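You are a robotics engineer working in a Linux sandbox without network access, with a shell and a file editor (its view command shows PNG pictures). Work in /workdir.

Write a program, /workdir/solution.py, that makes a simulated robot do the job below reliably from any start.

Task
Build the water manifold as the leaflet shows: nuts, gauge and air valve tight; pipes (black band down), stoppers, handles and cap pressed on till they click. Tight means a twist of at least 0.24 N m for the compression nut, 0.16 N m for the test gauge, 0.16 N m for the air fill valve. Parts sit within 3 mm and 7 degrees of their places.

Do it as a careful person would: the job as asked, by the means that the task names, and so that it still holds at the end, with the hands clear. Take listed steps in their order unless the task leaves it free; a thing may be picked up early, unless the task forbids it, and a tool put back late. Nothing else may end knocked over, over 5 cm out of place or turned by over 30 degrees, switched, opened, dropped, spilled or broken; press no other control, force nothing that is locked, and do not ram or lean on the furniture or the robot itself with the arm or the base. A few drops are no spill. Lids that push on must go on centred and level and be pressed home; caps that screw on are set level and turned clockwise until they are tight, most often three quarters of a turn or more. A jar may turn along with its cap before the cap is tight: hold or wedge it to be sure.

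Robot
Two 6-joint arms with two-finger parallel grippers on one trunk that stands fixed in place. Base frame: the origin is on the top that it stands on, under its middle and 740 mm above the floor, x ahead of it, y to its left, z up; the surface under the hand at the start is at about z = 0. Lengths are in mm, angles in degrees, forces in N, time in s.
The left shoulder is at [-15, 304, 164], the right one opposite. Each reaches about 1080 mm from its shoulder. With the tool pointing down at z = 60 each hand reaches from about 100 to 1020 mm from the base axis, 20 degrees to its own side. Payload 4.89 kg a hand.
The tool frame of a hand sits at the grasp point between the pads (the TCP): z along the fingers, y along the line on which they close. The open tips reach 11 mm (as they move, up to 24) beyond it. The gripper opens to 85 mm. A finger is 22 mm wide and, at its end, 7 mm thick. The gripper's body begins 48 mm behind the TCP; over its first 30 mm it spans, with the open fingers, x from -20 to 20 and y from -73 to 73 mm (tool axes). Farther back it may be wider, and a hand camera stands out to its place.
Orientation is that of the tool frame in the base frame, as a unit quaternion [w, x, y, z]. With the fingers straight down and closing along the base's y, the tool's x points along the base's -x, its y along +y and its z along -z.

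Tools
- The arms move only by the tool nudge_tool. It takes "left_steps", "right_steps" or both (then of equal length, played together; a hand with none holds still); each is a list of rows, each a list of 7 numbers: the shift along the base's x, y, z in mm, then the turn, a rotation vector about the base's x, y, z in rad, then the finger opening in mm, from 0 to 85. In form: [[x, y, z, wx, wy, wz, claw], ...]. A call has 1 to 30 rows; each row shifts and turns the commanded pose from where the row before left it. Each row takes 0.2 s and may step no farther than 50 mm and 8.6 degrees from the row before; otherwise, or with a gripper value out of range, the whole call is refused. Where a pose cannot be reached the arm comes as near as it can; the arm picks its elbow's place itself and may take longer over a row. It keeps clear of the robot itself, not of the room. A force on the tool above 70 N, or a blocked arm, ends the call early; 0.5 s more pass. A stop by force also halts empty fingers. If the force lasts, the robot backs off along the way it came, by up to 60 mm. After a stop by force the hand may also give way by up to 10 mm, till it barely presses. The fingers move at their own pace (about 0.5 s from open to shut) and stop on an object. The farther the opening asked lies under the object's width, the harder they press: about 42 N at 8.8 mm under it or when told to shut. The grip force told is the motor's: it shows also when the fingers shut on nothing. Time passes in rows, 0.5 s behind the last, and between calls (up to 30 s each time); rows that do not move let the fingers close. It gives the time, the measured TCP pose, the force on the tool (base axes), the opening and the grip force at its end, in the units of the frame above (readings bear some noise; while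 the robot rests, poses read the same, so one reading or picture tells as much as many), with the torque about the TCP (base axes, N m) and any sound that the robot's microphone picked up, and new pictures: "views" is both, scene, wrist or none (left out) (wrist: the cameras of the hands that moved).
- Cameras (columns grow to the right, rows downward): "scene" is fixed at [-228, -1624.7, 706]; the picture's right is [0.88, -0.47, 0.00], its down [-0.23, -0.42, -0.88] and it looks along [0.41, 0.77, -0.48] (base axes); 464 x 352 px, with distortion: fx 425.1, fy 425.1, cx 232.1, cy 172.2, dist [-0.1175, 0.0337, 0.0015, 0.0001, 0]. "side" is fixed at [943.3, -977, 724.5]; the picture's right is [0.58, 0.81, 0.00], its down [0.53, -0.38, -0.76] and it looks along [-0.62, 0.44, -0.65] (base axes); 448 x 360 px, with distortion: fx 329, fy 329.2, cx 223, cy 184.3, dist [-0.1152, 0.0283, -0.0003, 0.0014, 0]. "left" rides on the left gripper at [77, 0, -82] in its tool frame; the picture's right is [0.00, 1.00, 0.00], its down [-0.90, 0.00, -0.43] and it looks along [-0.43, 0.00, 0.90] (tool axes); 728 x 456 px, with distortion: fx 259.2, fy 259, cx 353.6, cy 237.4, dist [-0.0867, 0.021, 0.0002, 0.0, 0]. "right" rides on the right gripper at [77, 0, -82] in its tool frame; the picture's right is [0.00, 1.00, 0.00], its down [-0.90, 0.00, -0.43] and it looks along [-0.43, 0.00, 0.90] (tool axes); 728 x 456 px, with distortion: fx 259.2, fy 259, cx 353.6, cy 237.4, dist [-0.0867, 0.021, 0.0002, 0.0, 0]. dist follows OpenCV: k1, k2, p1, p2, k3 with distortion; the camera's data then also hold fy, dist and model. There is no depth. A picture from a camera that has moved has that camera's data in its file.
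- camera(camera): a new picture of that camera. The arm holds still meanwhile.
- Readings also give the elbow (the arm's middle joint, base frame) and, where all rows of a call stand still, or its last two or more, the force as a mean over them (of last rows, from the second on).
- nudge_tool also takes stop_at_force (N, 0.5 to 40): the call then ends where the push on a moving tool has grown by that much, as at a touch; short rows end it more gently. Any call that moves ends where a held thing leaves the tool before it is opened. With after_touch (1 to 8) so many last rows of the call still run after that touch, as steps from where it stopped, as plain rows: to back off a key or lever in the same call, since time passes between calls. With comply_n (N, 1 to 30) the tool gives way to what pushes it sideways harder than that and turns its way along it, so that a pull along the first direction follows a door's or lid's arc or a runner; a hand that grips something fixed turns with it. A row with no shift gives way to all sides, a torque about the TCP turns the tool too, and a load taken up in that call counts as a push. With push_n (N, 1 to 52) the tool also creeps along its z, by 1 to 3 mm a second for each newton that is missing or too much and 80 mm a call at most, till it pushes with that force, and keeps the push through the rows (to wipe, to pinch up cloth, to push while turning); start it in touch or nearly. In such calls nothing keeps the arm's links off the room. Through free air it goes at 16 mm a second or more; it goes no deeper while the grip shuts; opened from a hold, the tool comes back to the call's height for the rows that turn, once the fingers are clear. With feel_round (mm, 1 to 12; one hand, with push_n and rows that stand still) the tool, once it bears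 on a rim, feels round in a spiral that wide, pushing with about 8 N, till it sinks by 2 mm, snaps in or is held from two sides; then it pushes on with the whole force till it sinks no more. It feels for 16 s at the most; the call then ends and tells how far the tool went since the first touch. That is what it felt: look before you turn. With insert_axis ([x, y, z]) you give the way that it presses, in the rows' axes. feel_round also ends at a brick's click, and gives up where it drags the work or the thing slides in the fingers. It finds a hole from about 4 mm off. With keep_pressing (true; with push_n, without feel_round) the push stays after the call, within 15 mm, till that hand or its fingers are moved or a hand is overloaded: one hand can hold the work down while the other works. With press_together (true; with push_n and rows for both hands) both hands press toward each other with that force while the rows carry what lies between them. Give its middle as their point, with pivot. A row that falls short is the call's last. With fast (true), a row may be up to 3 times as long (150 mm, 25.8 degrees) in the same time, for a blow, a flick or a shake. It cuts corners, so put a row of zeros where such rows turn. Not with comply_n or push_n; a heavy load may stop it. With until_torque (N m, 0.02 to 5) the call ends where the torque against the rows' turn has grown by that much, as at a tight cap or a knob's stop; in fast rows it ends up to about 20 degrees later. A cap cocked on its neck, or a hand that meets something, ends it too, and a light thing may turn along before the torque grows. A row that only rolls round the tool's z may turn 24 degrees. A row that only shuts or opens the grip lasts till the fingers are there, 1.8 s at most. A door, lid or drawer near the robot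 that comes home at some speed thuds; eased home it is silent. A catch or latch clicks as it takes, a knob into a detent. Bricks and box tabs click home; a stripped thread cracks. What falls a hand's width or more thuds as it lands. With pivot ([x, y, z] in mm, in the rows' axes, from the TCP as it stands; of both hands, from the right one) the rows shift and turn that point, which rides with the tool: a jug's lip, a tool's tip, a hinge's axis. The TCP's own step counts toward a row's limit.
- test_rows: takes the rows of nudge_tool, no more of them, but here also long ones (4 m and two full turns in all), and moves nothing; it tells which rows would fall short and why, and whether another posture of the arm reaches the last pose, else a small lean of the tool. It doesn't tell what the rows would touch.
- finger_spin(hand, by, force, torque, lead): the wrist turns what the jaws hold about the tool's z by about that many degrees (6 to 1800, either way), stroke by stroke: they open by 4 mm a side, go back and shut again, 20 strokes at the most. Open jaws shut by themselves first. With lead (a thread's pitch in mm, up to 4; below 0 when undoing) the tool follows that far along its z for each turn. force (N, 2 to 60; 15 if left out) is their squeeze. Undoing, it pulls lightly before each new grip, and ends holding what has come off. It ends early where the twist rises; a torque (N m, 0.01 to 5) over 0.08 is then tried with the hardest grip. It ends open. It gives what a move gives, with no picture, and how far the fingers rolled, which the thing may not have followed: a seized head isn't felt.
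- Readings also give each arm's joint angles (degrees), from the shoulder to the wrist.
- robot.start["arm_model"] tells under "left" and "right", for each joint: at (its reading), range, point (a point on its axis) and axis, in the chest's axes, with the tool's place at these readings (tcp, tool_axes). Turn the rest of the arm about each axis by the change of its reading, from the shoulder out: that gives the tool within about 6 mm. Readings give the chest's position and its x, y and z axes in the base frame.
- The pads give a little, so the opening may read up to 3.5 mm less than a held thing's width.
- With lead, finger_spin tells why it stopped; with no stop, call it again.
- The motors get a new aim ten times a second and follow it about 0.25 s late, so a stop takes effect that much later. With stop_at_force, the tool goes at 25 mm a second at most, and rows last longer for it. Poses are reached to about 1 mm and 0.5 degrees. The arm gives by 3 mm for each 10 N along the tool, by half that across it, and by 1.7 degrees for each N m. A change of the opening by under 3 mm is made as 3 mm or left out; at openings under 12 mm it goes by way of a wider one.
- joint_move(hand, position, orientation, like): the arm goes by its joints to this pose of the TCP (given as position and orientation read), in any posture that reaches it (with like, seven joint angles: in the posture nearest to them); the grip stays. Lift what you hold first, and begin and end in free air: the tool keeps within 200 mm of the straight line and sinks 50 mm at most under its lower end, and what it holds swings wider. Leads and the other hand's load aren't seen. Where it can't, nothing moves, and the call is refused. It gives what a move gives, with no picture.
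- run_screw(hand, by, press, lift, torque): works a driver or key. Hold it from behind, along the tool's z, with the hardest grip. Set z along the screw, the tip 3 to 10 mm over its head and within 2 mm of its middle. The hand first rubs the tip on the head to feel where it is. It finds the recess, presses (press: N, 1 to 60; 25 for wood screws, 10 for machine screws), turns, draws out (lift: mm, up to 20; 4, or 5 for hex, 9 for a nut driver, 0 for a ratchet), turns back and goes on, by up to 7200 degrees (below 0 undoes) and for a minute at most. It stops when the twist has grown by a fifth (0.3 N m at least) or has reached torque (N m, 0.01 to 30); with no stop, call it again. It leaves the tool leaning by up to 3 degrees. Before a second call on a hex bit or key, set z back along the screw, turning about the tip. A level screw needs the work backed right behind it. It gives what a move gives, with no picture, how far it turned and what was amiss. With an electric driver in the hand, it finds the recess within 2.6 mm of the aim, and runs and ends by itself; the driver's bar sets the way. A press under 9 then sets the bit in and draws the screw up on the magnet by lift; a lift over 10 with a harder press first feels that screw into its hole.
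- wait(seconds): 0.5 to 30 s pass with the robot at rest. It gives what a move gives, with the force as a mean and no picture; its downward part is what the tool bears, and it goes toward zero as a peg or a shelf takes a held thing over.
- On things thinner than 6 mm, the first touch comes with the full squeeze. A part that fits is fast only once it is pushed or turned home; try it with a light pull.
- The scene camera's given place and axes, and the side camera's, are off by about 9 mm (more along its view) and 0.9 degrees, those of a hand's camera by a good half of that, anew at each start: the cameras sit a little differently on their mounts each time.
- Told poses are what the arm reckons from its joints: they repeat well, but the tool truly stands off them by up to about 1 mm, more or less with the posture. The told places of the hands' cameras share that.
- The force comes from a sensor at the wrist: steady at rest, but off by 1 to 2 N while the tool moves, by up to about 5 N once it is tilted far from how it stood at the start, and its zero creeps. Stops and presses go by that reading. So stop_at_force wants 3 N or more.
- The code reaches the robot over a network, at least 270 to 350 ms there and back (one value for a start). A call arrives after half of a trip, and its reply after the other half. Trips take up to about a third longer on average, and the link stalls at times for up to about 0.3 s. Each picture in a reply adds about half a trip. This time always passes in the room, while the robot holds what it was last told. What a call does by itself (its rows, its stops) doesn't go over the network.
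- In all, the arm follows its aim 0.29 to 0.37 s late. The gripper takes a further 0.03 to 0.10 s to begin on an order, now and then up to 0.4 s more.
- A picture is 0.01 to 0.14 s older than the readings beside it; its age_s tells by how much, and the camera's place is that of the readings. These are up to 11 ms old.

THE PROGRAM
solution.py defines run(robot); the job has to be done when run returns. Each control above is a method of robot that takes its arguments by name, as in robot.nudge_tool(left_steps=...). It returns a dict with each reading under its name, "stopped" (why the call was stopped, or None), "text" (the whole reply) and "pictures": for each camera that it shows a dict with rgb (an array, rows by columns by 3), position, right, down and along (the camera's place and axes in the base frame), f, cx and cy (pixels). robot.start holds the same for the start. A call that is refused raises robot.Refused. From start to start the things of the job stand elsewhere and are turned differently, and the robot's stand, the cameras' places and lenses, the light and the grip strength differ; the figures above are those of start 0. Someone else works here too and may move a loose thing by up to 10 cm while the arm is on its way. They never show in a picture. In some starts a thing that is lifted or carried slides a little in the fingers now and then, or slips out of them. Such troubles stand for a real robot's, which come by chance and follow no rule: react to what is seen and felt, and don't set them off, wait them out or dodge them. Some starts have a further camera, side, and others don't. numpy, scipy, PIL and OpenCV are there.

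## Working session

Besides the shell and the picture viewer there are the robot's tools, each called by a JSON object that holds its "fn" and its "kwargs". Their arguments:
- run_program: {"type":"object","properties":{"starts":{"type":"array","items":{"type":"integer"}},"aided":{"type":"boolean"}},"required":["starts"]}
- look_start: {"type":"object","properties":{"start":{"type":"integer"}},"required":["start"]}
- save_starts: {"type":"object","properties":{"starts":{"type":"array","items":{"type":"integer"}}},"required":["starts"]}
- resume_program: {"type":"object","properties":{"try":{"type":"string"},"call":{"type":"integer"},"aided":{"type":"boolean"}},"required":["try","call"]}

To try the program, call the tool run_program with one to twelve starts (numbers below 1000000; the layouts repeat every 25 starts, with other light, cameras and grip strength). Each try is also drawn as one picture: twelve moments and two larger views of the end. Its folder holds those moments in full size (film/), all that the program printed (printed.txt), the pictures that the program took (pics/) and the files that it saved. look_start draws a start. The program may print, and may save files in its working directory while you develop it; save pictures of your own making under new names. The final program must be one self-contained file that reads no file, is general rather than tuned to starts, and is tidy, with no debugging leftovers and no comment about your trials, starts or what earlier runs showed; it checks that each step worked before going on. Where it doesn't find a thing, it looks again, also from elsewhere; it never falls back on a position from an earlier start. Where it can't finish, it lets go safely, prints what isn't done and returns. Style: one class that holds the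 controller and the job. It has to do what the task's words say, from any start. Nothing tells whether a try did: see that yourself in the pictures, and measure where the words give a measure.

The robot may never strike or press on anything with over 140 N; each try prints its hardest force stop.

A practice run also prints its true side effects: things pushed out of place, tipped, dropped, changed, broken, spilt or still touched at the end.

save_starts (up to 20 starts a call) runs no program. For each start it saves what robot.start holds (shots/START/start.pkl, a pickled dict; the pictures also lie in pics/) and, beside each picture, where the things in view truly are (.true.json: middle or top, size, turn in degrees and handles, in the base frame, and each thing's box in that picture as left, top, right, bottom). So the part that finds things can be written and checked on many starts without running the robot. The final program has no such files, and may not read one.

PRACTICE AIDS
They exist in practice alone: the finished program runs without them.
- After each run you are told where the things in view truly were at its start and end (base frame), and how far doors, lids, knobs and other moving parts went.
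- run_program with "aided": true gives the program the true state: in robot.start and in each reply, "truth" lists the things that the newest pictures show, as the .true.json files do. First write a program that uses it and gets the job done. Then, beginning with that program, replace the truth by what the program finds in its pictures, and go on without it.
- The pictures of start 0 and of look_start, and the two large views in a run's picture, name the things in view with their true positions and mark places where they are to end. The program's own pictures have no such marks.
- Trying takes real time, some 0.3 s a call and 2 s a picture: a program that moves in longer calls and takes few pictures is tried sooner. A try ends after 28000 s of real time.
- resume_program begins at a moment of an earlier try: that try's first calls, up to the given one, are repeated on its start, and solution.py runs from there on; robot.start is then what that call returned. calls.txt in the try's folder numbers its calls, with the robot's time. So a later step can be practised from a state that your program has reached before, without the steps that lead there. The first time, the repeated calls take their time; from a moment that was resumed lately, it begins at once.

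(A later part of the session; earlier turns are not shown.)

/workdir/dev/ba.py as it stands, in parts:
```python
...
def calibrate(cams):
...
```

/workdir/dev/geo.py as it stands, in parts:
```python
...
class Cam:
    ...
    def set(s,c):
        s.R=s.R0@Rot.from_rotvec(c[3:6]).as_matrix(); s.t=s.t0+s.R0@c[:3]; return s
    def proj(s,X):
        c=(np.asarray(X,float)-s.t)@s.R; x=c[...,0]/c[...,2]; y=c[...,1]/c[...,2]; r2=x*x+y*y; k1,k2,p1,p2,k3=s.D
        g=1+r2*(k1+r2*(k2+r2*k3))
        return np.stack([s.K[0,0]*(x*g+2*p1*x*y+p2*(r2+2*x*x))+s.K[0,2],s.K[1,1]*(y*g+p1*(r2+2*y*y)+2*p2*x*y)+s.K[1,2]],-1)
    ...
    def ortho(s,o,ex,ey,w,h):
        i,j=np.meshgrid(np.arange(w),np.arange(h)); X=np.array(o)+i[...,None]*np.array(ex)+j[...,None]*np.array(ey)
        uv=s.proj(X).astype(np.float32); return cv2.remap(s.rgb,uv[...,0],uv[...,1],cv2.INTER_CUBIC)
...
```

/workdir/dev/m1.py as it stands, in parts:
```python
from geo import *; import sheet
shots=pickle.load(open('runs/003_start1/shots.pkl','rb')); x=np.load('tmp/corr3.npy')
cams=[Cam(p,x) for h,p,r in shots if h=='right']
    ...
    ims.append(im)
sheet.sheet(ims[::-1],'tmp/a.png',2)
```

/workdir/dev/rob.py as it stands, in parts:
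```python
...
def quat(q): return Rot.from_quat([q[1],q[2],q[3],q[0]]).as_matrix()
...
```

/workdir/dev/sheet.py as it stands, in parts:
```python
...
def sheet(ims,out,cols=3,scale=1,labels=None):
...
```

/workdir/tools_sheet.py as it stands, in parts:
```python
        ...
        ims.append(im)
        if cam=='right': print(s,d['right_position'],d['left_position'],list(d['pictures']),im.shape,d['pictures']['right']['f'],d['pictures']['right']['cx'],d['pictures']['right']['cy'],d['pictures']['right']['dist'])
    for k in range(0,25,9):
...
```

{"fn": "run_program", "kwargs": {"starts": [1,0,5,9,12,18]}}

```text
start 1: the program ran to its end; ended at 63 s after 39 calls; force stops 0; side effects: none; picture: runs/006_start1/film.png
truly, at the start (base frame, mm): water manifold middle [278.0, 10.0, 42.0], turned -90.0 degrees; compression ring middle [486.0, -316.0, 5.0], turned -98.0 degrees; compression ring middle [420.0, -244.0, 5.0], turned -83.0 degrees; compression ring middle [459.0, -243.0, 5.0], turned 112.0 degrees; red pex pipe middle [471.0, 221.0, 53.0], turned -83.0 degrees; compression nut middle [130.0, -91.0, 11.0], turned -138.0 degrees; pipe stopper middle [160.0, 71.0, 11.0], turned 48.0 degrees; red valve handle middle [436.0, 11.0, 7.0], turned -97.0 degrees; white pex pipe middle [477.0, 171.0, 53.0], turned -83.0 degrees; compression nut middle [86.0, -153.0, 11.0], turned 15.0 degrees; pipe stopper middle [136.0, 276.0, 11.0], turned 22.0 degrees; white valve handle middle [128.0, -12.0, 7.0], turned 59.0 degrees; blue pex pipe middle [466.0, 271.0, 53.0], turned -83.0 degrees; compression nut middle [227.0, -336.0, 11.0], turned -5.0 degrees; pipe stopper middle [454.0, 63.0, 11.0], turned 17.0 degrees; blue valve handle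 middle [423.0, -166.0, 7.0], turned 127.0 degrees
truly, at the end (base frame, mm): water manifold middle [278.0, 10.0, 42.0], turned -90.0 degrees; compression ring middle [486.0, -316.0, 5.0], turned -98.0 degrees; compression ring middle [420.0, -244.0, 5.0], turned -83.0 degrees; compression ring middle [459.0, -243.0, 5.0], turned 112.0 degrees; red pex pipe middle [471.0, 221.0, 53.0], turned -83.0 degrees; compression nut middle [130.0, -91.0, 11.0], turned -138.0 degrees; pipe stopper middle [160.0, 71.0, 11.0], turned 48.0 degrees; red valve handle middle [436.0, 11.0, 7.0], turned -97.0 degrees; white pex pipe middle [477.0, 171.0, 53.0], turned -83.0 degrees; compression nut middle [86.0, -153.0, 11.0], turned 15.0 degrees; pipe stopper middle [136.0, 276.0, 11.0], turned 22.0 degrees; white valve handle middle [128.0, -12.0, 7.0], turned 59.0 degrees; blue pex pipe middle [466.0, 271.0, 53.0], turned -83.0 degrees; compression nut middle [227.0, -336.0, 11.0], turned -5.0 degrees; pipe stopper middle [454.0, 63.0, 11.0], turned 17.0 degrees; blue valve handle middle [423.0, -166.0, 7.0], turned 127.0 degrees
t0 1798449075.0868452
1  1.4 [619.7, 414.8, 400.4] F [-0.1, -0.2, -0.4] T [0.05, -0.01, -0.01] g 85.3 0.0 (3.1s) 
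2  3.7 [379.1, 300.6, 399.5] F [0.4, 0.3, 0.3] T [-0.03, 0.05, 0.0] g 85.3 0.1 (5.3s) 
4  5.8 [541.9, -143.9, 400.0] F [0.2, -0.1, -0.6] T [0.0, 0.03, 0.01] g 85.3 0.2 (2.8s) 
5  7.8 [379.9, -299.8, 400.1] F [0.3, 0.4, 0.0] T [-0.06, 0.03, 0.01] g 85.3 0.1 (4.3s) 
7  11.5 [329.7, -749.3, 280.1] F [0.1, 0.0, 0.0] T [0.0, 0.01, 0.02] g 85.3 0.1 (7.7s) 
9  14.7 [360.2, -430.4, 280.2] F [0.4, -0.4, 0.4] T [0.07, 0.05, 0.01] g 85.3 0.0 (6.8s) 
11  17.6 [331.0, -149.4, 280.5] F [-0.3, -0.4, 0.1] T [0.05, -0.04, 0.0] g 85.3 0.0 (4.3s) 
13  20.6 [399.9, -430.4, 349.4] F [0.0, -0.4, -0.2] T [0.03, 0.02, 0.0] g 85.3 0.0 (4.9s) 
14  23.1 [329.3, 59.3, 280.4] F [0.2, 0.4, 0.3] T [-0.06, 0.02, 0.03] g 85.3 0.1 (5.0s) 
16  26.1 [360.9, 330.0, 279.6] F [0.1, 0.0, 0.0] T [-0.01, 0.01, 0.0] g 85.3 0.2 (4.5s) 
18  28.2 [379.7, 250.2, 339.2] F [-0.2, 0.0, 0.0] T [0.02, -0.03, 0.02] g 85.3 0.2 (3.8s) 
19  31.8 [380.7, 131.2, 330.8] F [1.4, 1.9, 2.9] T [0.15, 0.11, -0.17] g 85.3 0.1 (9.0s) 
20  35.0 [380.2, -41.1, 250.6] F [0.9, 0.0, -0.4] T [0.0, 0.1, 0.0] g 85.3 0.1 (4.9s) 
22  37.1 [380.5, -39.8, 249.6] F [0.1, -0.4, 0.0] T [0.06, 0.01, 0.0] g 31.3 0.0 (3.3s) 
24  40.2 [380.0, -39.5, 250.4] F [0.5, -0.5, -0.2] T [0.07, 0.07, 0.01] g 31.3 0.0 (5.6s) 
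26  43.5 [379.4, -40.5, 250.0] F [0.3, 0.7, -0.5] T [-0.08, 0.06, 0.01] g 31.3 0.0 (4.3s) 
28  45.7 [379.4, -39.9, 250.0] F [0.6, 0.2, -0.3] T [-0.03, 0.08, 0.0] g 85.3 0.0 (2.7s) 
30  47.8 [381.0, -40.1, 250.2] F [0.1, 0.0, 0.2] T [-0.01, 0.01, 0.03] g 0.0 58.9 (3.4s) 
32  49.9 [379.8, -39.3, 249.8] F [0.1, -0.4, -0.5] T [0.04, 0.02, 0.0] g 38.9 0.0 (4.4s) 
34  53.1 [379.6, -39.8, 249.7] F [0.4, 0.1, -0.4] T [0.01, 0.06, 0.0] g 31.0 0.0 (6.1s) 
36  59.4 [379.9, -39.8, 249.1] F [-0.4, 0.1, -0.4] T [-0.03, -0.06, 0.02] g 31.0 0.0 (9.3s) 
38  62.6 [379.7, -39.7, 251.0] F [0.6, 0.2, -0.9] T [-0.04, 0.06, 0.01] g 31.0 0.0 (5.1s) 
t1 1798449222.9562573

start 0: the program ran to its end; ended at 29 s after 17 calls; force stops 0; side effects: none; picture: runs/006_start0/film.png
truly, at the start (base frame, mm): water manifold middle [277.0, -590.0, 42.0], turned -90.0 degrees; compression ring middle [403.0, -824.0, 5.0], turned 83.0 degrees; compression ring middle [106.0, -966.0, 5.0], turned -158.0 degrees; compression ring middle [424.0, -692.0, 5.0], turned 156.0 degrees; red pex pipe middle [417.0, -286.0, 53.0], turned -96.0 degrees; compression nut middle [135.0, -851.0, 11.0], turned 139.0 degrees; pipe stopper middle [360.0, -560.0, 11.0], turned 96.0 degrees; red valve handle middle [416.0, -922.0, 7.0], turned -43.0 degrees; white pex pipe middle [412.0, -336.0, 53.0], turned -96.0 degrees; compression nut middle [423.0, -766.0, 11.0], turned 120.0 degrees; pipe stopper middle [187.0, -303.0, 11.0], turned -66.0 degrees; white valve handle middle [338.0, -987.0, 7.0], turned -15.0 degrees; blue pex pipe middle [422.0, -236.0, 53.0], turned -96.0 degrees; compression nut middle [117.0, -614.0, 11.0], turned 14.0 degrees; pipe stopper middle [460.0, -587.0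, 11.0], turned -143.0 degrees; blue valve handle middle [159.0, -675.0, 7.0], turned 124.0 degrees
truly, at the end (base frame, mm): water manifold middle [277.0, -590.0, 42.0], turned -90.0 degrees; compression ring middle [403.0, -824.0, 5.0], turned 83.0 degrees; compression ring middle [106.0, -966.0, 5.0], turned -158.0 degrees; compression ring middle [424.0, -692.0, 5.0], turned 156.0 degrees; red pex pipe middle [417.0, -286.0, 53.0], turned -96.0 degrees; compression nut middle [135.0, -851.0, 11.0], turned 139.0 degrees; pipe stopper middle [360.0, -560.0, 11.0], turned 96.0 degrees; red valve handle middle [416.0, -922.0, 7.0], turned -43.0 degrees; white pex pipe middle [412.0, -336.0, 53.0], turned -96.0 degrees; compression nut middle [423.0, -766.0, 11.0], turned 120.0 degrees; pipe stopper middle [187.0, -303.0, 11.0], turned -66.0 degrees; white valve handle middle [338.0, -987.0, 7.0], turned -15.0 degrees; blue pex pipe middle [422.0, -236.0, 53.0], turned -96.0 degrees; compression nut middle [117.0, -614.0, 11.0], turned 14.0 degrees; pipe stopper middle [460.0, -587.0, 11.0], turned -143.0 degrees; blue valve handle middle [159.0, -675.0, 7.0], turned 124.0 degrees
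t0 1798449053.187056
1  1.4 [474.3, -8.1, 399.6] F [-0.4, -0.1, -0.2] T [0.02, -0.05, 0.0] g 85.3 0.1 (3.3s) 
2  3.9 [380.0, 300.0, 399.6] F [-0.4, -0.4, -0.2] T [0.05, -0.07, 0.01] g 85.3 0.0 (4.3s) 
4  5.7 [207.4, -916.2, 399.9] F [0.4, 0.0, -0.4] T [0.0, 0.08, -0.03] g 85.3 0.0 (3.1s) 
5  9.7 [379.3, -300.0, 400.0] F [-0.6, -0.1, 0.3] T [0.01, -0.09, 0.0] g 85.3 0.1 (8.2s) 
7  13.3 [330.0, -750.0, 279.9] F [0.3, -0.3, 0.5] T [0.03, 0.07, 0.0] g 85.3 0.1 (7.6s) 
9  17.1 [361.5, -430.4, 280.0] F [-0.6, -0.2, -0.5] T [0.02, -0.06, -0.01] g 85.3 0.1 (6.5s) 
11  19.9 [329.5, -149.1, 280.0] F [0.3, -0.5, -0.3] T [0.07, 0.05, -0.01] g 85.3 0.1 (5.2s) 
13  23.5 [400.5, -430.1, 350.0] F [0.0, 0.0, -0.3] T [0.0, 0.04, -0.01] g 85.3 0.2 (8.4s) 
14  25.8 [329.3, 59.3, 280.1] F [-0.1, 0.2, -0.6] T [-0.03, 0.02, 0.01] g 85.3 0.0 (4.8s) 
16  28.5 [360.0, 330.9, 280.5] F [0.5, -0.2, -0.2] T [0.03, 0.04, 0.0] g 85.3 0.0 (4.1s) 
t1 1798449123.3188272

start 5: the program ran to its end; ended at 29 s after 17 calls; force stops 0; side effects: none; picture: runs/006_start5/film.png
truly, at the start (base frame, mm): water manifold middle [181.0, -186.0, 42.0], turned -171.0 degrees; compression ring middle [375.0, -666.0, 5.0], turned -130.0 degrees; compression ring middle [425.0, -547.0, 5.0], turned 95.0 degrees; compression ring middle [261.0, -456.0, 5.0], turned 35.0 degrees; red pex pipe middle [355.0, 8.0, 53.0], turned -80.0 degrees; compression nut middle [436.0, -310.0, 11.0], turned -40.0 degrees; pipe stopper middle [185.0, -11.0, 11.0], turned 38.0 degrees; red valve handle middle [235.0, -522.0, 7.0], turned -118.0 degrees; white pex pipe middle [364.0, -41.0, 53.0], turned -80.0 degrees; compression nut middle [178.0, -536.0, 11.0], turned 125.0 degrees; pipe stopper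 middle [452.0, -234.0, 11.0], turned 84.0 degrees; white valve handle middle [134.0, -331.0, 7.0], turned 14.0 degrees; blue pex pipe middle [347.0, 57.0, 53.0], turned -80.0 degrees; compression nut middle [332.0, -419.0, 11.0], turned 59.0 degrees; pipe stopper middle [414.0, 87.0, 11.0], turned 134.0 degrees; blue valve handle middle [372.0, -551.0, 7.0], turned -100.0 degrees
truly, at the end (base frame, mm): water manifold middle [181.0, -186.0, 42.0], turned -171.0 degrees; compression ring middle [375.0, -666.0, 5.0], turned -130.0 degrees; compression ring middle [425.0, -547.0, 5.0], turned 95.0 degrees; compression ring middle [261.0, -456.0, 5.0], turned 35.0 degrees; red pex pipe middle [355.0, 8.0, 53.0], turned -80.0 degrees; compression nut middle [436.0, -310.0, 11.0], turned -40.0 degrees; pipe stopper middle [185.0, -11.0, 11.0], turned 38.0 degrees; red valve handle middle [235.0, -522.0, 7.0], turned -118.0 degrees; white pex pipe middle [364.0, -41.0, 53.0], turned -80.0 degrees; compression nut middle [178.0, -536.0, 11.0], turned 125.0 degrees; pipe stopper middle [452.0, -234.0, 11.0], turned 84.0 degrees; white valve handle middle [134.0, -331.0, 7.0], turned 14.0 degrees; blue pex pipe middle [347.0, 57.0, 53.0], turned -80.0 degrees; compression nut middle [332.0, -419.0, 11.0], turned 59.0 degrees; pipe stopper middle [414.0, 87.0, 11.0], turned 134.0 degrees; blue valve handle middle [372.0, -551.0, 7.0], turned -100.0 degrees
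t0 1798449052.9296281
1  1.5 [474.6, 7.8, 400.0] F [-0.2, 0.1, 0.1] T [-0.03, -0.03, -0.02] g 85.3 0.1 (3.7s) 
2  4.0 [379.7, 299.8, 400.4] F [0.1, 0.6, 1.0] T [-0.09, -0.05, 0.02] g 85.3 0.1 (4.3s) 
4  5.9 [267.7, -903.5, 400.6] F [0.1, 0.2, -0.7] T [-0.04, 0.01, -0.01] g 85.3 0.0 (3.3s) 
5  9.9 [378.9, -300.0, 400.3] F [0.2, 0.1, -0.8] T [-0.04, 0.01, -0.01] g 85.3 0.0 (8.0s) 
7  13.6 [331.1, -749.8, 280.6] F [0.0, -0.3, -1.0] T [0.01, 0.03, 0.0] g 85.3 0.1 (8.2s) 
9  16.9 [359.6, -429.7, 279.9] F [0.6, 0.1, -1.2] T [-0.03, 0.08, 0.0] g 85.3 0.0 (5.3s) 
11  19.9 [330.3, -149.9, 279.7] F [0.3, 0.1, -0.8] T [-0.02, 0.05, 0.0] g 85.3 0.0 (5.6s) 
13  22.9 [400.7, -430.5, 349.5] F [0.0, 0.3, -0.2] T [-0.08, 0.0, 0.02] g 85.3 0.0 (7.0s) 
14  25.4 [330.0, 59.7, 279.9] F [-1.2, 0.5, 0.6] T [-0.12, -0.2, 0.02] g 85.3 0.0 (5.5s) 
16  28.4 [360.1, 330.3, 279.5] F [-0.1, 0.1, 0.4] T [-0.01, -0.07, 0.01] g 85.3 0.1 (4.5s) 
t1 1798449122.9324605

start 9: the program ran to its end; ended at 27 s after 17 calls; force stops 0; side effects: none; picture: runs/006_start9/film.png
truly, at the start (base frame, mm): water manifold middle [205.0, -94.0, 42.0], turned 110.0 degrees; compression ring middle [425.0, -366.0, 5.0], turned 142.0 degrees; compression ring middle [383.0, -479.0, 5.0], turned 65.0 degrees; compression ring middle [416.0, -313.0, 5.0], turned -66.0 degrees; red pex pipe middle [374.0, 215.0, 53.0], turned -90.0 degrees; compression nut middle [253.0, -309.0, 11.0], turned 80.0 degrees; pipe stopper middle [207.0, 299.0, 11.0], turned 32.0 degrees; red valve handle middle [274.0, -370.0, 7.0], turned -81.0 degrees; white pex pipe middle [374.0, 165.0, 53.0], turned -90.0 degrees; compression nut middle [199.0, -320.0, 11.0], turned -22.0 degrees; pipe stopper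 middle [426.0, 94.0, 11.0], turned -99.0 degrees; white valve handle middle [355.0, -7.0, 7.0], turned 114.0 degrees; blue pex pipe middle [374.0, 265.0, 53.0], turned -90.0 degrees; compression nut middle [376.0, -210.0, 11.0], turned 171.0 degrees; pipe stopper middle [383.0, -59.0, 11.0], turned -168.0 degrees; blue valve handle middle [68.0, -256.0, 7.0], turned 92.0 degrees
truly, at the end (base frame, mm): water manifold middle [205.0, -94.0, 42.0], turned 110.0 degrees; compression ring middle [425.0, -366.0, 5.0], turned 142.0 degrees; compression ring middle [383.0, -479.0, 5.0], turned 65.0 degrees; compression ring middle [416.0, -313.0, 5.0], turned -66.0 degrees; red pex pipe middle [374.0, 215.0, 53.0], turned -90.0 degrees; compression nut middle [253.0, -309.0, 11.0], turned 80.0 degrees; pipe stopper middle [207.0, 299.0, 11.0], turned 32.0 degrees; red valve handle middle [274.0, -370.0, 7.0], turned -81.0 degrees; white pex pipe middle [374.0, 165.0, 53.0], turned -90.0 degrees; compression nut middle [199.0, -320.0, 11.0], turned -22.0 degrees; pipe stopper middle [426.0, 94.0, 11.0], turned -99.0 degrees; white valve handle middle [355.0, -7.0, 7.0], turned 114.0 degrees; blue pex pipe middle [374.0, 265.0, 53.0], turned -90.0 degrees; compression nut middle [376.0, -210.0, 11.0], turned 171.0 degrees; pipe stopper middle [383.0, -59.0, 11.0], turned -168.0 degrees; blue valve handle middle [68.0, -256.0, 7.0], turned 92.0 degrees
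t0 1798449052.0784762
1  1.6 [652.2, 305.7, 399.9] F [-0.2, -0.1, -0.6] T [0.02, -0.02, 0.0] g 85.2 0.1 (3.9s) 
2  4.0 [379.8, 300.4, 400.1] F [0.2, -0.3, -0.2] T [0.07, 0.04, 0.0] g 85.2 0.1 (4.6s) 
4  6.2 [649.9, -243.4, 400.1] F [0.2, 0.5, -0.5] T [-0.06, 0.03, -0.02] g 85.2 0.1 (3.8s) 
5  8.6 [379.4, -300.0, 400.4] F [0.4, -0.2, 0.4] T [0.01, 0.04, 0.0] g 85.2 0.1 (5.5s) 
7  12.3 [329.5, -749.3, 280.5] F [0.0, 0.0, 1.1] T [0.02, -0.05, -0.01] g 85.2 0.1 (6.6s) 
9  15.3 [359.8, -431.1, 279.7] F [0.0, -0.3, 0.4] T [0.07, -0.04, -0.04] g 85.2 0.1 (5.3s) 
11  18.3 [329.7, -149.4, 279.4] F [-0.1, -0.2, 0.0] T [0.04, -0.05, -0.02] g 85.2 0.0 (5.0s) 
13  21.1 [399.6, -430.0, 349.8] F [-0.2, 0.1, 0.5] T [0.0, -0.03, 0.0] g 85.2 0.0 (6.7s) 
14  23.6 [329.6, 60.2, 279.5] F [0.3, -0.2, -0.1] T [0.04, 0.04, 0.0] g 85.2 0.0 (6.4s) 
16  26.5 [360.3, 329.5, 280.7] F [-0.2, -0.5, -0.2] T [0.06, -0.04, -0.01] g 85.2 0.1 (4.2s) 
t1 1798449118.7465851

start 12: the program ran to its end; ended at 26 s after 17 calls; force stops 0; side effects: none; picture: runs/006_start12/film.png
truly, at the start (base frame, mm): water manifold middle [227.0, -140.0, 42.0], turned -90.0 degrees; compression ring middle [409.0, -341.0, 5.0], turned 126.0 degrees; compression ring middle [366.0, -256.0, 5.0], turned 9.0 degrees; compression ring middle [249.0, -479.0, 5.0], turned -70.0 degrees; red pex pipe middle [338.0, 190.0, 53.0], turned -78.0 degrees; compression nut middle [190.0, -470.0, 11.0], turned -67.0 degrees; pipe stopper middle [408.0, 95.0, 11.0], turned -171.0 degrees; red valve handle middle [422.0, -225.0, 7.0], turned -169.0 degrees; white pex pipe middle [348.0, 141.0, 53.0], turned -78.0 degrees; compression nut middle [285.0, -380.0, 11.0], turned -106.0 degrees; pipe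 stopper middle [315.0, 30.0, 11.0], turned -15.0 degrees; white valve handle middle [165.0, -373.0, 7.0], turned 86.0 degrees; blue pex pipe middle [327.0, 239.0, 53.0], turned -78.0 degrees; compression nut middle [324.0, -552.0, 11.0], turned 23.0 degrees; pipe stopper middle [342.0, -78.0, 11.0], turned -127.0 degrees; blue valve handle middle [484.0, -422.0, 7.0], turned 108.0 degrees
truly, at the end (base frame, mm): water manifold middle [227.0, -140.0, 42.0], turned -90.0 degrees; compression ring middle [409.0, -341.0, 5.0], turned 126.0 degrees; compression ring middle [366.0, -256.0, 5.0], turned 9.0 degrees; compression ring middle [249.0, -479.0, 5.0], turned -70.0 degrees; red pex pipe middle [338.0, 190.0, 53.0], turned -78.0 degrees; compression nut middle [190.0, -470.0, 11.0], turned -67.0 degrees; pipe stopper middle [408.0, 95.0, 11.0], turned -171.0 degrees; red valve handle middle [422.0, -225.0, 7.0], turned -169.0 degrees; white pex pipe middle [348.0, 141.0, 53.0], turned -78.0 degrees; compression nut middle [285.0, -380.0, 11.0], turned -106.0 degrees; pipe stopper middle [315.0, 30.0, 11.0], turned -15.0 degrees; white valve handle middle [165.0, -373.0, 7.0], turned 86.0 degrees; blue pex pipe middle [327.0, 239.0, 53.0], turned -78.0 degrees; compression nut middle [324.0, -552.0, 11.0], turned 23.0 degrees; pipe stopper middle [342.0, -78.0, 11.0], turned -127.0 degrees; blue valve handle middle [484.0, -422.0, 7.0], turned 108.0 degrees
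t0 1798449075.4148521
1  1.4 [527.5, 189.9, 399.8] F [0.0, -0.6, 0.1] T [0.09, 0.0, 0.0] g 85.3 0.1 (3.3s) 
2  3.3 [380.1, 299.9, 399.7] F [1.0, 0.3, -0.4] T [-0.02, 0.14, 0.0] g 85.3 0.1 (4.6s) 
4  5.5 [498.7, -256.5, 400.3] F [0.0, 0.0, -0.3] T [0.01, -0.01, 0.0] g 85.3 0.0 (2.9s) 
5  7.0 [380.1, -299.9, 400.4] F [0.5, -0.1, 0.0] T [0.04, 0.11, 0.01] g 85.3 0.0 (3.5s) 
7  10.7 [329.5, -750.2, 279.3] F [0.6, 0.0, -0.4] T [-0.01, 0.14, 0.04] g 85.3 0.2 (7.3s) 
9  13.9 [359.8, -429.8, 280.6] F [0.4, -0.4, -0.4] T [0.06, 0.06, 0.0] g 85.3 0.2 (7.2s) 
11  16.8 [329.4, -149.6, 280.2] F [0.5, -0.4, -0.7] T [0.07, 0.09, 0.02] g 85.3 0.1 (4.0s) 
13  19.6 [399.9, -430.7, 349.8] F [0.1, -0.2, -0.7] T [0.03, 0.07, 0.0] g 85.3 0.1 (4.1s) 
14  22.0 [329.9, 60.2, 280.0] F [1.6, -0.4, 0.4] T [0.06, 0.22, 0.0] g 85.3 0.0 (5.0s) 
16  24.9 [359.9, 330.1, 280.0] F [0.6, -0.2, -0.2] T [0.04, 0.08, -0.01] g 85.3 0.1 (4.4s) 
t1 1798449137.8212924

start 18: the program ran to its end; ended at 27 s after 17 calls; force stops 0; side effects: none; picture: runs/006_start18/film.png
truly, at the start (base frame, mm): water manifold middle [162.0, -125.0, 42.0], turned -178.0 degrees; compression ring middle [363.0, -509.0, 5.0], turned 108.0 degrees; compression ring middle [372.0, -110.0, 5.0], turned -26.0 degrees; compression ring middle [216.0, -231.0, 5.0], turned -105.0 degrees; red pex pipe middle [392.0, 87.0, 53.0], turned -87.0 degrees; compression nut middle [106.0, -288.0, 11.0], turned -27.0 degrees; pipe stopper middle [465.0, 139.0, 11.0], turned 104.0 degrees; red valve handle middle [367.0, -566.0, 7.0], turned 8.0 degrees; white pex pipe middle [395.0, 37.0, 53.0], turned -87.0 degrees; compression nut middle [343.0, -288.0, 11.0], turned 106.0 degrees; pipe stopper middle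 [437.0, -98.0, 11.0], turned 133.0 degrees; white valve handle middle [476.0, -252.0, 7.0], turned 157.0 degrees; blue pex pipe middle [389.0, 137.0, 53.0], turned -87.0 degrees; compression nut middle [174.0, -513.0, 11.0], turned 10.0 degrees; pipe stopper middle [282.0, -211.0, 11.0], turned 90.0 degrees; blue valve handle middle [510.0, -485.0, 7.0], turned -139.0 degrees
truly, at the end (base frame, mm): water manifold middle [162.0, -125.0, 42.0], turned -178.0 degrees; compression ring middle [363.0, -509.0, 5.0], turned 108.0 degrees; compression ring middle [372.0, -110.0, 5.0], turned -26.0 degrees; compression ring middle [216.0, -231.0, 5.0], turned -105.0 degrees; red pex pipe middle [392.0, 87.0, 53.0], turned -87.0 degrees; compression nut middle [106.0, -288.0, 11.0], turned -27.0 degrees; pipe stopper middle [465.0, 139.0, 11.0], turned 104.0 degrees; red valve handle middle [367.0, -566.0, 7.0], turned 8.0 degrees; white pex pipe middle [395.0, 37.0, 53.0], turned -87.0 degrees; compression nut middle [343.0, -288.0, 11.0], turned 106.0 degrees; pipe stopper middle [437.0, -98.0, 11.0], turned 133.0 degrees; white valve handle middle [476.0, -252.0, 7.0], turned 157.0 degrees; blue pex pipe middle [389.0, 137.0, 53.0], turned -87.0 degrees; compression nut middle [174.0, -513.0, 11.0], turned 10.0 degrees; pipe stopper middle [282.0, -211.0, 11.0], turned 90.0 degrees; blue valve handle middle [510.0, -485.0, 7.0], turned -139.0 degrees
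t0 1798449052.0793443
1  1.5 [554.7, 85.3, 399.7] F [-0.4, -0.1, -0.3] T [0.0, -0.04, -0.02] g 85.2 0.1 (3.6s) 
2  4.0 [379.2, 300.3, 399.6] F [-0.3, 0.0, 0.1] T [0.02, -0.03, -0.02] g 85.2 0.1 (4.6s) 
4  6.0 [563.1, -450.6, 400.2] F [0.4, 0.2, -1.1] T [-0.03, 0.05, -0.01] g 85.2 0.1 (3.3s) 
5  8.3 [379.7, -300.2, 400.1] F [-0.7, 0.9, -0.1] T [-0.08, -0.09, 0.0] g 85.2 0.2 (5.2s) 
7  12.1 [329.7, -749.0, 280.3] F [-0.1, 0.8, -0.1] T [-0.11, -0.01, 0.0] g 85.2 0.0 (6.6s) 
9  15.2 [360.3, -430.9, 279.7] F [0.1, 0.7, -0.3] T [-0.07, 0.01, 0.01] g 85.2 0.1 (5.6s) 
11  18.3 [330.3, -150.2, 280.4] F [0.3, 0.1, -0.2] T [0.01, 0.04, -0.01] g 85.2 0.0 (5.3s) 
13  21.3 [400.5, -429.4, 349.7] F [-0.5, 1.0, 0.2] T [-0.14, -0.05, 0.0] g 85.2 0.1 (6.7s) 
14  23.7 [329.7, 59.9, 280.0] F [0.3, -0.1, 0.3] T [0.0, 0.05, -0.01] g 85.2 0.1 (6.5s) 
16  26.8 [359.6, 329.9, 280.1] F [-0.2, -0.4, 0.0] T [0.05, -0.02, -0.01] g 85.2 0.0 (4.4s) 
t1 1798449119.199896
```

```bash
cd /workdir; grep -H -E '^t[01]' runs/0{06,07,08,09,10,11}*/printed.txt
```

```text
runs/006_start0/printed.txt:t0 1798449053.187056
runs/006_start0/printed.txt:t1 1798449123.3188272
runs/006_start1/printed.txt:t0 1798449075.0868452
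runs/006_start1/printed.txt:t1 1798449222.9562573
runs/006_start12/printed.txt:t0 1798449075.4148521
runs/006_start12/printed.txt:t1 1798449137.8212924
runs/006_start18/printed.txt:t0 1798449052.0793443
runs/006_start18/printed.txt:t1 1798449119.199896
runs/006_start5/printed.txt:t0 1798449052.9296281
runs/006_start5/printed.txt:t1 1798449122.9324605
runs/006_start9/printed.txt:t0 1798449052.0784762
runs/006_start9/printed.txt:t1 1798449118.7465851grep: runs/007*/printed.txt: No such file or directory
grep: runs/008*/printed.txt: No such file or directory
grep: runs/009*/printed.txt: No such file or directory
grep: runs/010*/printed.txt: No such file or directory
grep: runs/011*/printed.txt: No such file or directory
```

```bash
cd /workdir; cat > dev/m2.py <<'E'
from geo import *; import sheet, ba
from rob import quat
shots=pickle.load(open('runs/006_start1/shots.pkl','rb'))
s3=pickle.load(open('runs/003_start1/shots.pkl','rb'))
x=ba.calibrate([Cam(p) for h,p,r in shots[:7]+s3 if h=='left']); np.save('tmp/corr3l.npy',x)
ims=[]
for k,mode in ((0,'x'),(1,'x'),(3,'y'),(4,'y'),(6,'y'),(9,'y')):
    h,p,r=shots[7+k]; c=Cam(p,x); R=quat(r['right_orientation']); t=np.array(r['right_position'])
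    e=R[:,0 if mode=='x' else 1]
    im=c.ortho(t-130*e-220*R[:,2],e/2.4,R[:,2]/2.4,624,624)[:,:,::-1]
    im=np.ascontiguousarray(np.uint8(255*(im/255.)**0.55))
    for g in range(-120,130,20): u=int((g+130)*2.4); cv2.line(im,(u,0),(u,624),(255,255,0),1); cv2.putText(im,str(g),(u,620),0,.35,(0,255,255))
    for g in range(-220,40,20): u=int((g+220)*2.4); cv2.line(im,(0,u),(624,u),(255,255,0),1); cv2.putText(im,str(g),(0,u),0,.35,(0,255,255))
    ims.append(im); print(np.round(R.T@(c.t-t)))
sheet.sheet(ims,'tmp/a.png',3)
E
python3 dev/m2.py
```

```text
1046 615 0.12813492058667159 [-2.59 -0.71 -2.95] [ 0.42  0.02 -0.  ]
[  4. 286. -64.]
[  4. 285. -65.]
[-285.    4.  -65.]
[-285.    2.  -65.]
[-284.    4.  -65.]
[284.  -5. -64.]
```

View /workdir/tmp/a.png

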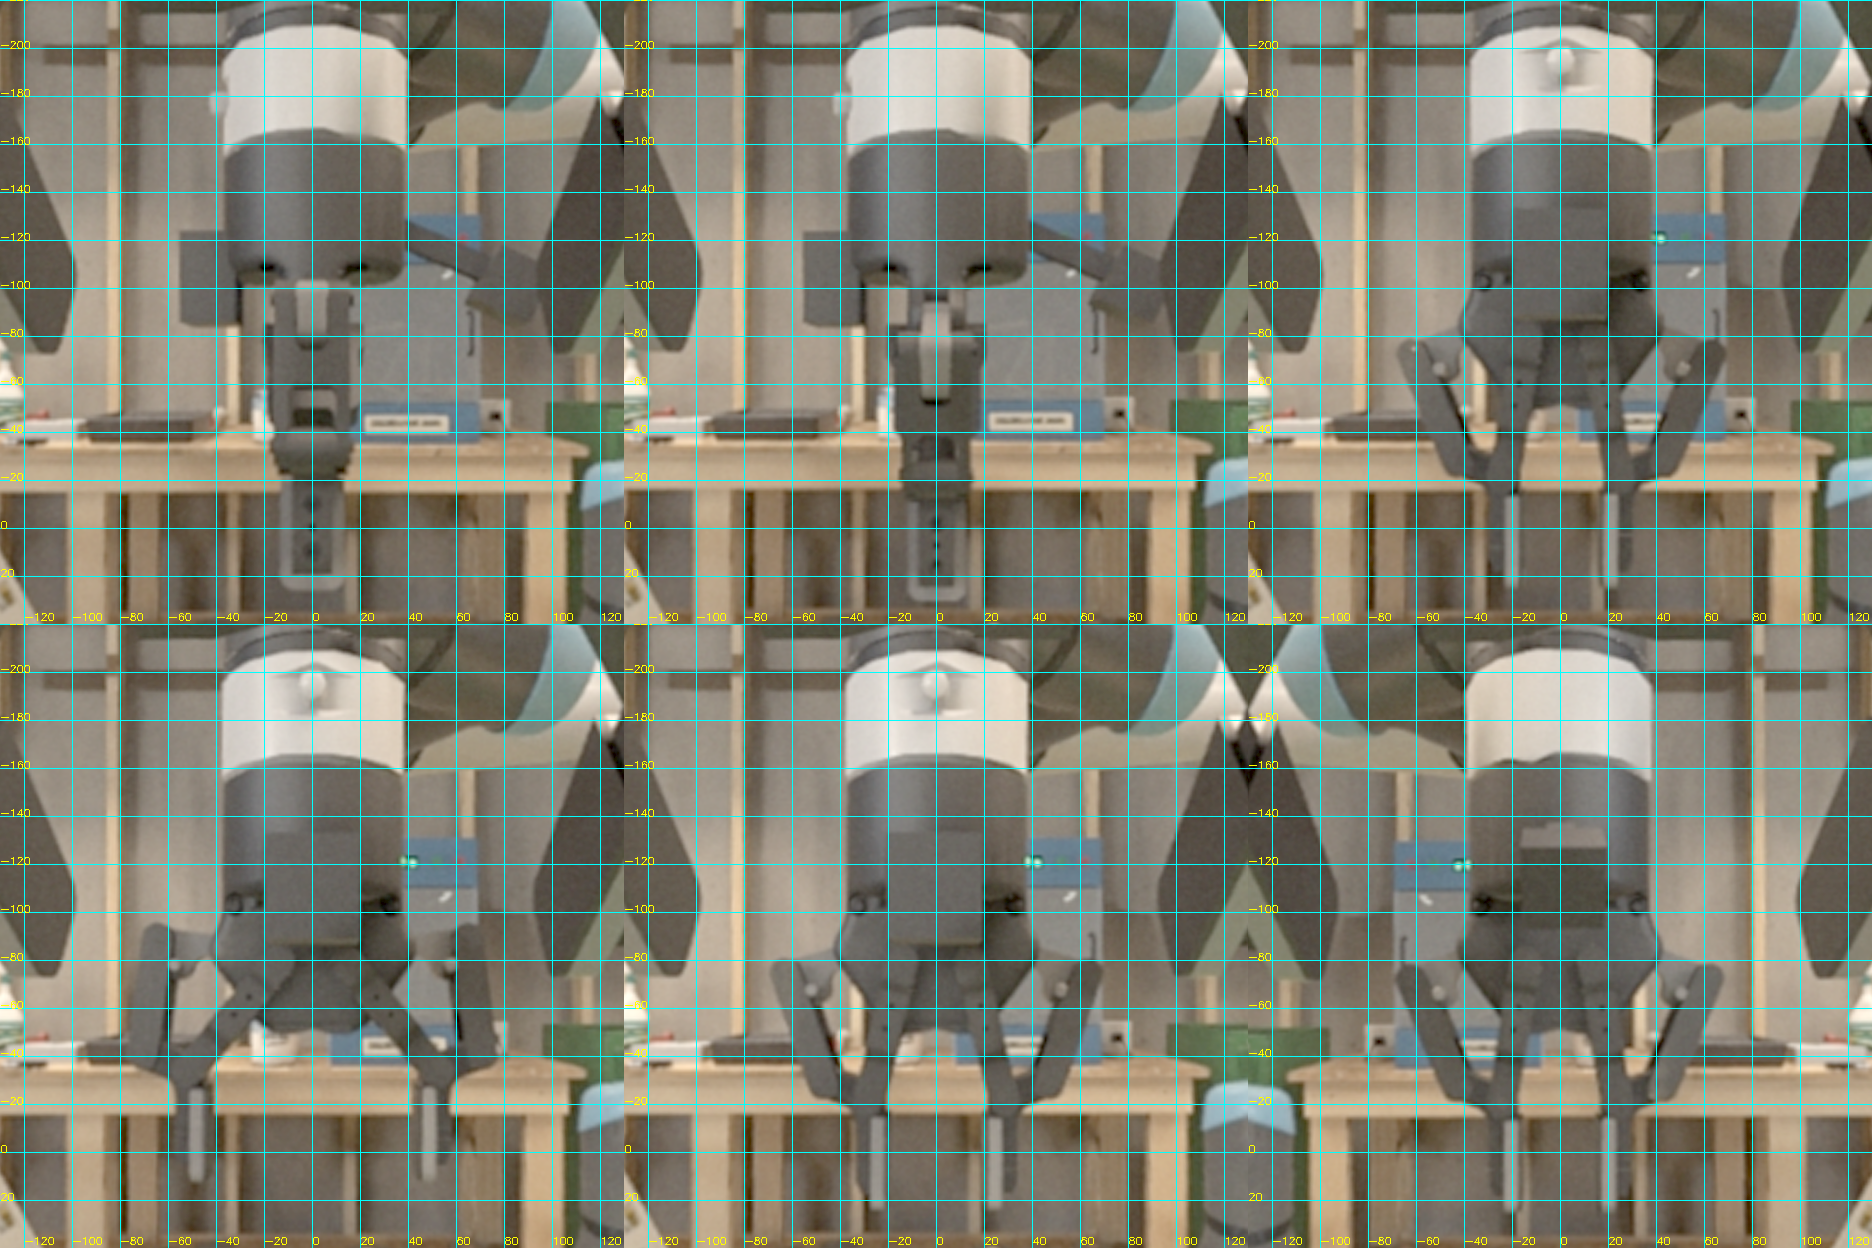

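```bash
cd /workdir; cat > dev/vis.py <<'E'
import numpy as np, cv2, pickle
from types import SimpleNamespace as NS
from scipy.spatial import ConvexHull
from scipy.spatial.transform import Rotation as Rot
from geo import Cam
def circle(r,n=32,x=0,y=0,a0=0):
    a=a0+np.arange(n)*2*np.pi/n; return np.c_[x+r*np.cos(a),y+r*np.sin(a)]
def rect(x0,x1,y0,y1): return np.array([[x0,y0],[x1,y0],[x1,y1],[x0,y1]],float)
def layers(*ls): return np.vstack([np.c_[o,np.full(len(o),z)] for o,z in ls])
def prism(o,z0,z1): return layers((o,z0),(o,z1))
def cyl(r,z0,z1,x=0,y=0,n=32): return prism(circle(r,n,x,y),z0,z1)
def box(x0,x1,y0,y1,z0,z1): return prism(rect(x0,x1,y0,y1),z0,z1)
def cbox(x0,x1,y0,y1,z0,z1,c):
    return np.vstack([box(x0,x1,y0+c,y1-c,z0+c,z1-c),box(x0+c,x1-c,y0,y1,z0+c,z1-c),box(x0+c,x1-c,y0+c,y1-c,z0,z1)])
def shape(solids):
    E=[];planes=[]
    for k,v in enumerate(solids):
        h=ConvexHull(v); eq=h.equations; planes.append(np.unique(np.round(eq,5),axis=0))
        for f,(tri,nb) in enumerate(zip(h.simplices,h.neighbors)):
            for i,g in enumerate(nb):
                c=eq[f,:3]@eq[g,:3]
                if g>f and c<0.9999: a,b=np.delete(tri,i); E.append([*v[a],*v[b],*eq[f,:3],*eq[g,:3],c<0.93,k])
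    E=np.array(E); return NS(solids=solids,planes=planes,a=E[:,:3],b=E[:,3:6],n1=E[:,6:9],n2=E[:,9:12],sharp=E[:,12]>0,owner=E[:,13].astype(int))
def hidden(m,P,eye):
    d=eye-P; out=np.zeros(len(P),bool)
    for pl in m.planes:
        s=P@pl[:,:3].T+pl[:,3]+0.05; v=d@pl[:,:3].T; v[abs(v)<1e-9]=1e-9; t=-s/v
        out|=np.where(v<0,t,0).max(1).clip(0)<np.where(v>0,t,1).min(1)
    return out
def outline(m,eye,step):
    f1=np.sum(m.n1*(eye-m.a),1)>0; f2=np.sum(m.n2*(eye-m.a),1)>0
    k=np.flatnonzero((f1^f2)|(m.sharp&f1)); L=np.linalg.norm(m.b[k]-m.a[k],axis=1); cum=np.cumsum(L)
    s=np.arange(step/2,cum[-1],step); i=np.searchsorted(cum,s); e=k[i]; T=(m.b[e]-m.a[e])/L[i,None]
    P=m.b[e]-T*(cum[i]-s)[:,None]; ok=~hidden(m,P,eye); return P[ok],T[ok],m.owner[e][ok]
def pose(p,yaw=0,R=None):
    M=np.eye(4); M[:3,:3]=Rot.from_euler('z',yaw,degrees=True).as_matrix()@(np.eye(3) if R is None else R); M[:3,3]=p; return M
def ap(M,P): return P@M[:3,:3].T+M[:3,3]
def edges(c,uv,nrm,w):
    if not hasattr(c,'img'): c.img=cv2.GaussianBlur(np.log(c.rgb.astype(np.float32)+25),(0,0),0.6)
    o=np.arange(-w-1,w+1.01,0.5); tan=nrm[:,::-1]*[1,-1]; prof=0
    for a in (-1,0,1):
        q=(uv[:,None]+nrm[:,None]*o[None,:,None]+a*tan[:,None]).astype(np.float32)
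        prof=prof+cv2.remap(c.img,q[...,0],q[...,1],cv2.INTER_LINEAR)/3
    g=np.linalg.norm(prof[:,2:]-prof[:,:-2],axis=2); o=o[1:-1]
    peak=(g[:,1:-1]>=g[:,2:])&(g[:,1:-1]>g[:,:-2])
    sc=np.where(peak,np.sqrt(g[:,1:-1])*np.exp(-0.5*(o[1:-1]/(0.7*w))**2),0); j=sc.argmax(1)+1; i=np.arange(len(j))
    a,b,d=g[i,j-1],g[i,j],g[i,j+1]
    return o[j]+0.25*(a-d)/np.minimum(a-2*b+d,-1e-6)*(sc.max(1)>0),np.clip((b-0.04)/0.16,0,1)*(sc.max(1)>0)
def fit(cams,m,place,x,sig,widths=(6,4,2.5,1.5,1.5),step=2.,mask=None):
    """place(x,k) sets camera k and returns the model's pose"""
    x=np.array(x,float); x0=x.copy(); sig=np.array(sig,float)
    for w in widths:
        obs=[]
        for k,c in enumerate(cams):
            M=place(x,k); P,T,own=outline(m,ap(np.linalg.inv(M),c.t),step); X=ap(M,P)
            uv=c.proj(X); t=c.proj(ap(M,P+0.1*T))-uv; t/=np.linalg.norm(t,axis=1,keepdims=True)+1e-9; n=t[:,::-1]*[1,-1]
            ok=(uv[:,0]>8)&(uv[:,0]<720)&(uv[:,1]>8)&(uv[:,1]<(mask or 275))&((X-c.t)@c.R[:,2]>20)
            if ok.sum()==0: obs.append(None); continue
            d,wt=edges(c,uv[ok],n[ok],w); obs.append((P[ok],n[ok],uv[ok]+n[ok]*d[:,None],wt,own[ok]))
        def res(x): return np.concatenate([np.sum((cams[k].proj(ap(M,o[0]))-o[2])*o[1],1) for k,o in enumerate(obs) if o for M in [place(x,k)]])
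        wt=np.concatenate([o[3] for o in obs if o]); r=res(x)
        J=np.array([(res(x+e)-r)/1e-2 for e in np.eye(len(x))*1e-2]).T; dx=np.zeros(len(x))
        for _ in range(5):
            W=wt/(1+((r+J@dx)/(0.3*w))**2)
            dx=-np.linalg.solve(J.T@(J*W[:,None])+np.diag(1/sig**2),J.T@(W*r)+(x-x0)/sig**2)
        x+=dx
    r=res(x); return x,np.mean(wt*(abs(r)<0.7)),obs
def draw(c,m,M,scale=3,pad=12,step=0.7):
    P,T,own=outline(m,ap(np.linalg.inv(M),c.t),step); uv=c.proj(ap(M,P))
    lo=np.clip(uv.min(0)-pad,0,[700,430]).astype(int); hi=np.clip(uv.max(0)+pad,0,[728,456]).astype(int)
    im=cv2.resize(c.rgb[lo[1]:hi[1],lo[0]:hi[0],::-1],None,fx=scale,fy=scale,interpolation=cv2.INTER_CUBIC)
    for p in ((uv-lo+.5)*scale-.5): cv2.circle(im,(int(round(p[0])),int(round(p[1]))),0 if scale<5 else 1,(255,255,0),-1)
    return im
E
cat > dev/m3.py <<'E'
from vis import *; import sheet
shots=pickle.load(open('runs/003_start1/shots.pkl','rb')); corr=np.load('tmp/corr3.npy')
cams=[Cam(p,corr) for h,p,r in shots if h=='right'][:12]
names=['board','bar']; S=[cbox(-170,170,-57.5,57.5,0,18,1),cbox(-150,150,-3,27,18,50,3)]
for x in (-65,0,65):
    names+=['boss','barb','valve','gland','blade']
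    S+=[cyl(11.5,50,68,x,12),layers((circle(5,32,x,12),68),(circle(5,32,x,12),82),(circle(3.5,32,x,12),84)),cbox(x-11,x+11,-42,-3,18,42,2),prism(circle(8.5,6,x,-33),42,46),box(x-4.5,x+4.5,-35.5,-30.5,46,58)]
for x in (-130,135): names+=['stud']; S+=[cyl(6,50,62,x,12)]
for x in (-100,100): names+=['strap','foot']; S+=[box(x-6,x+6,-5,29,18,52),box(x-6,x+6,-20,44,18,20)]
m=shape(S); n=len(cams)
def place(x,k):
    cams[k].set(np.r_[x[3:6],np.radians(x[6:9])]); cams[k].t=cams[k].t+x[9+3*k:12+3*k]; return pose([x[0],x[1],0],x[2])
x,q,obs=fit(cams,m,place,np.r_[278,9.5,-90,corr[:3],np.degrees(corr[3:]),np.zeros(3*n)],[5,5,2,3,3,3,.5,.5,.5]+[.1]*(3*n),step=3)
print(np.round(x[:9],2),q); print(np.round(x[9:].reshape(-1,3).T,1))
M=pose([x[0],x[1],0],x[2]); pickle.dump((cams,M),open('tmp/m3.pkl','wb'))
sheet.sheet([draw(cams[k],m,M,2.6,step=1.2)[:520,:950] for k in (0,2,5,3,9,10)],'tmp/a.png',2)
E
python3 dev/m3.py
```

```text
[ 2.7706e+02  9.2900e+00 -8.9930e+01 -5.6900e+00  2.6700e+00 -4.7800e+00
  3.4000e-01 -4.1000e-01 -1.5000e-01] 0.49802634
[[-0.2 -0.3 -0.5  0.1  0.3  0.3  0.3 -0.  -0.1 -0.2  0.3 -0.1]
 [ 0.1 -0.  -0.   0.  -0.  -0.   0.1 -0.   0.1 -0.1  0.1 -0.1]
 [ 0.1 -0.1 -0.2  0.  -0.  -0.  -0.  -0.  -0.   0.1 -0.2 -0. ]]
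```

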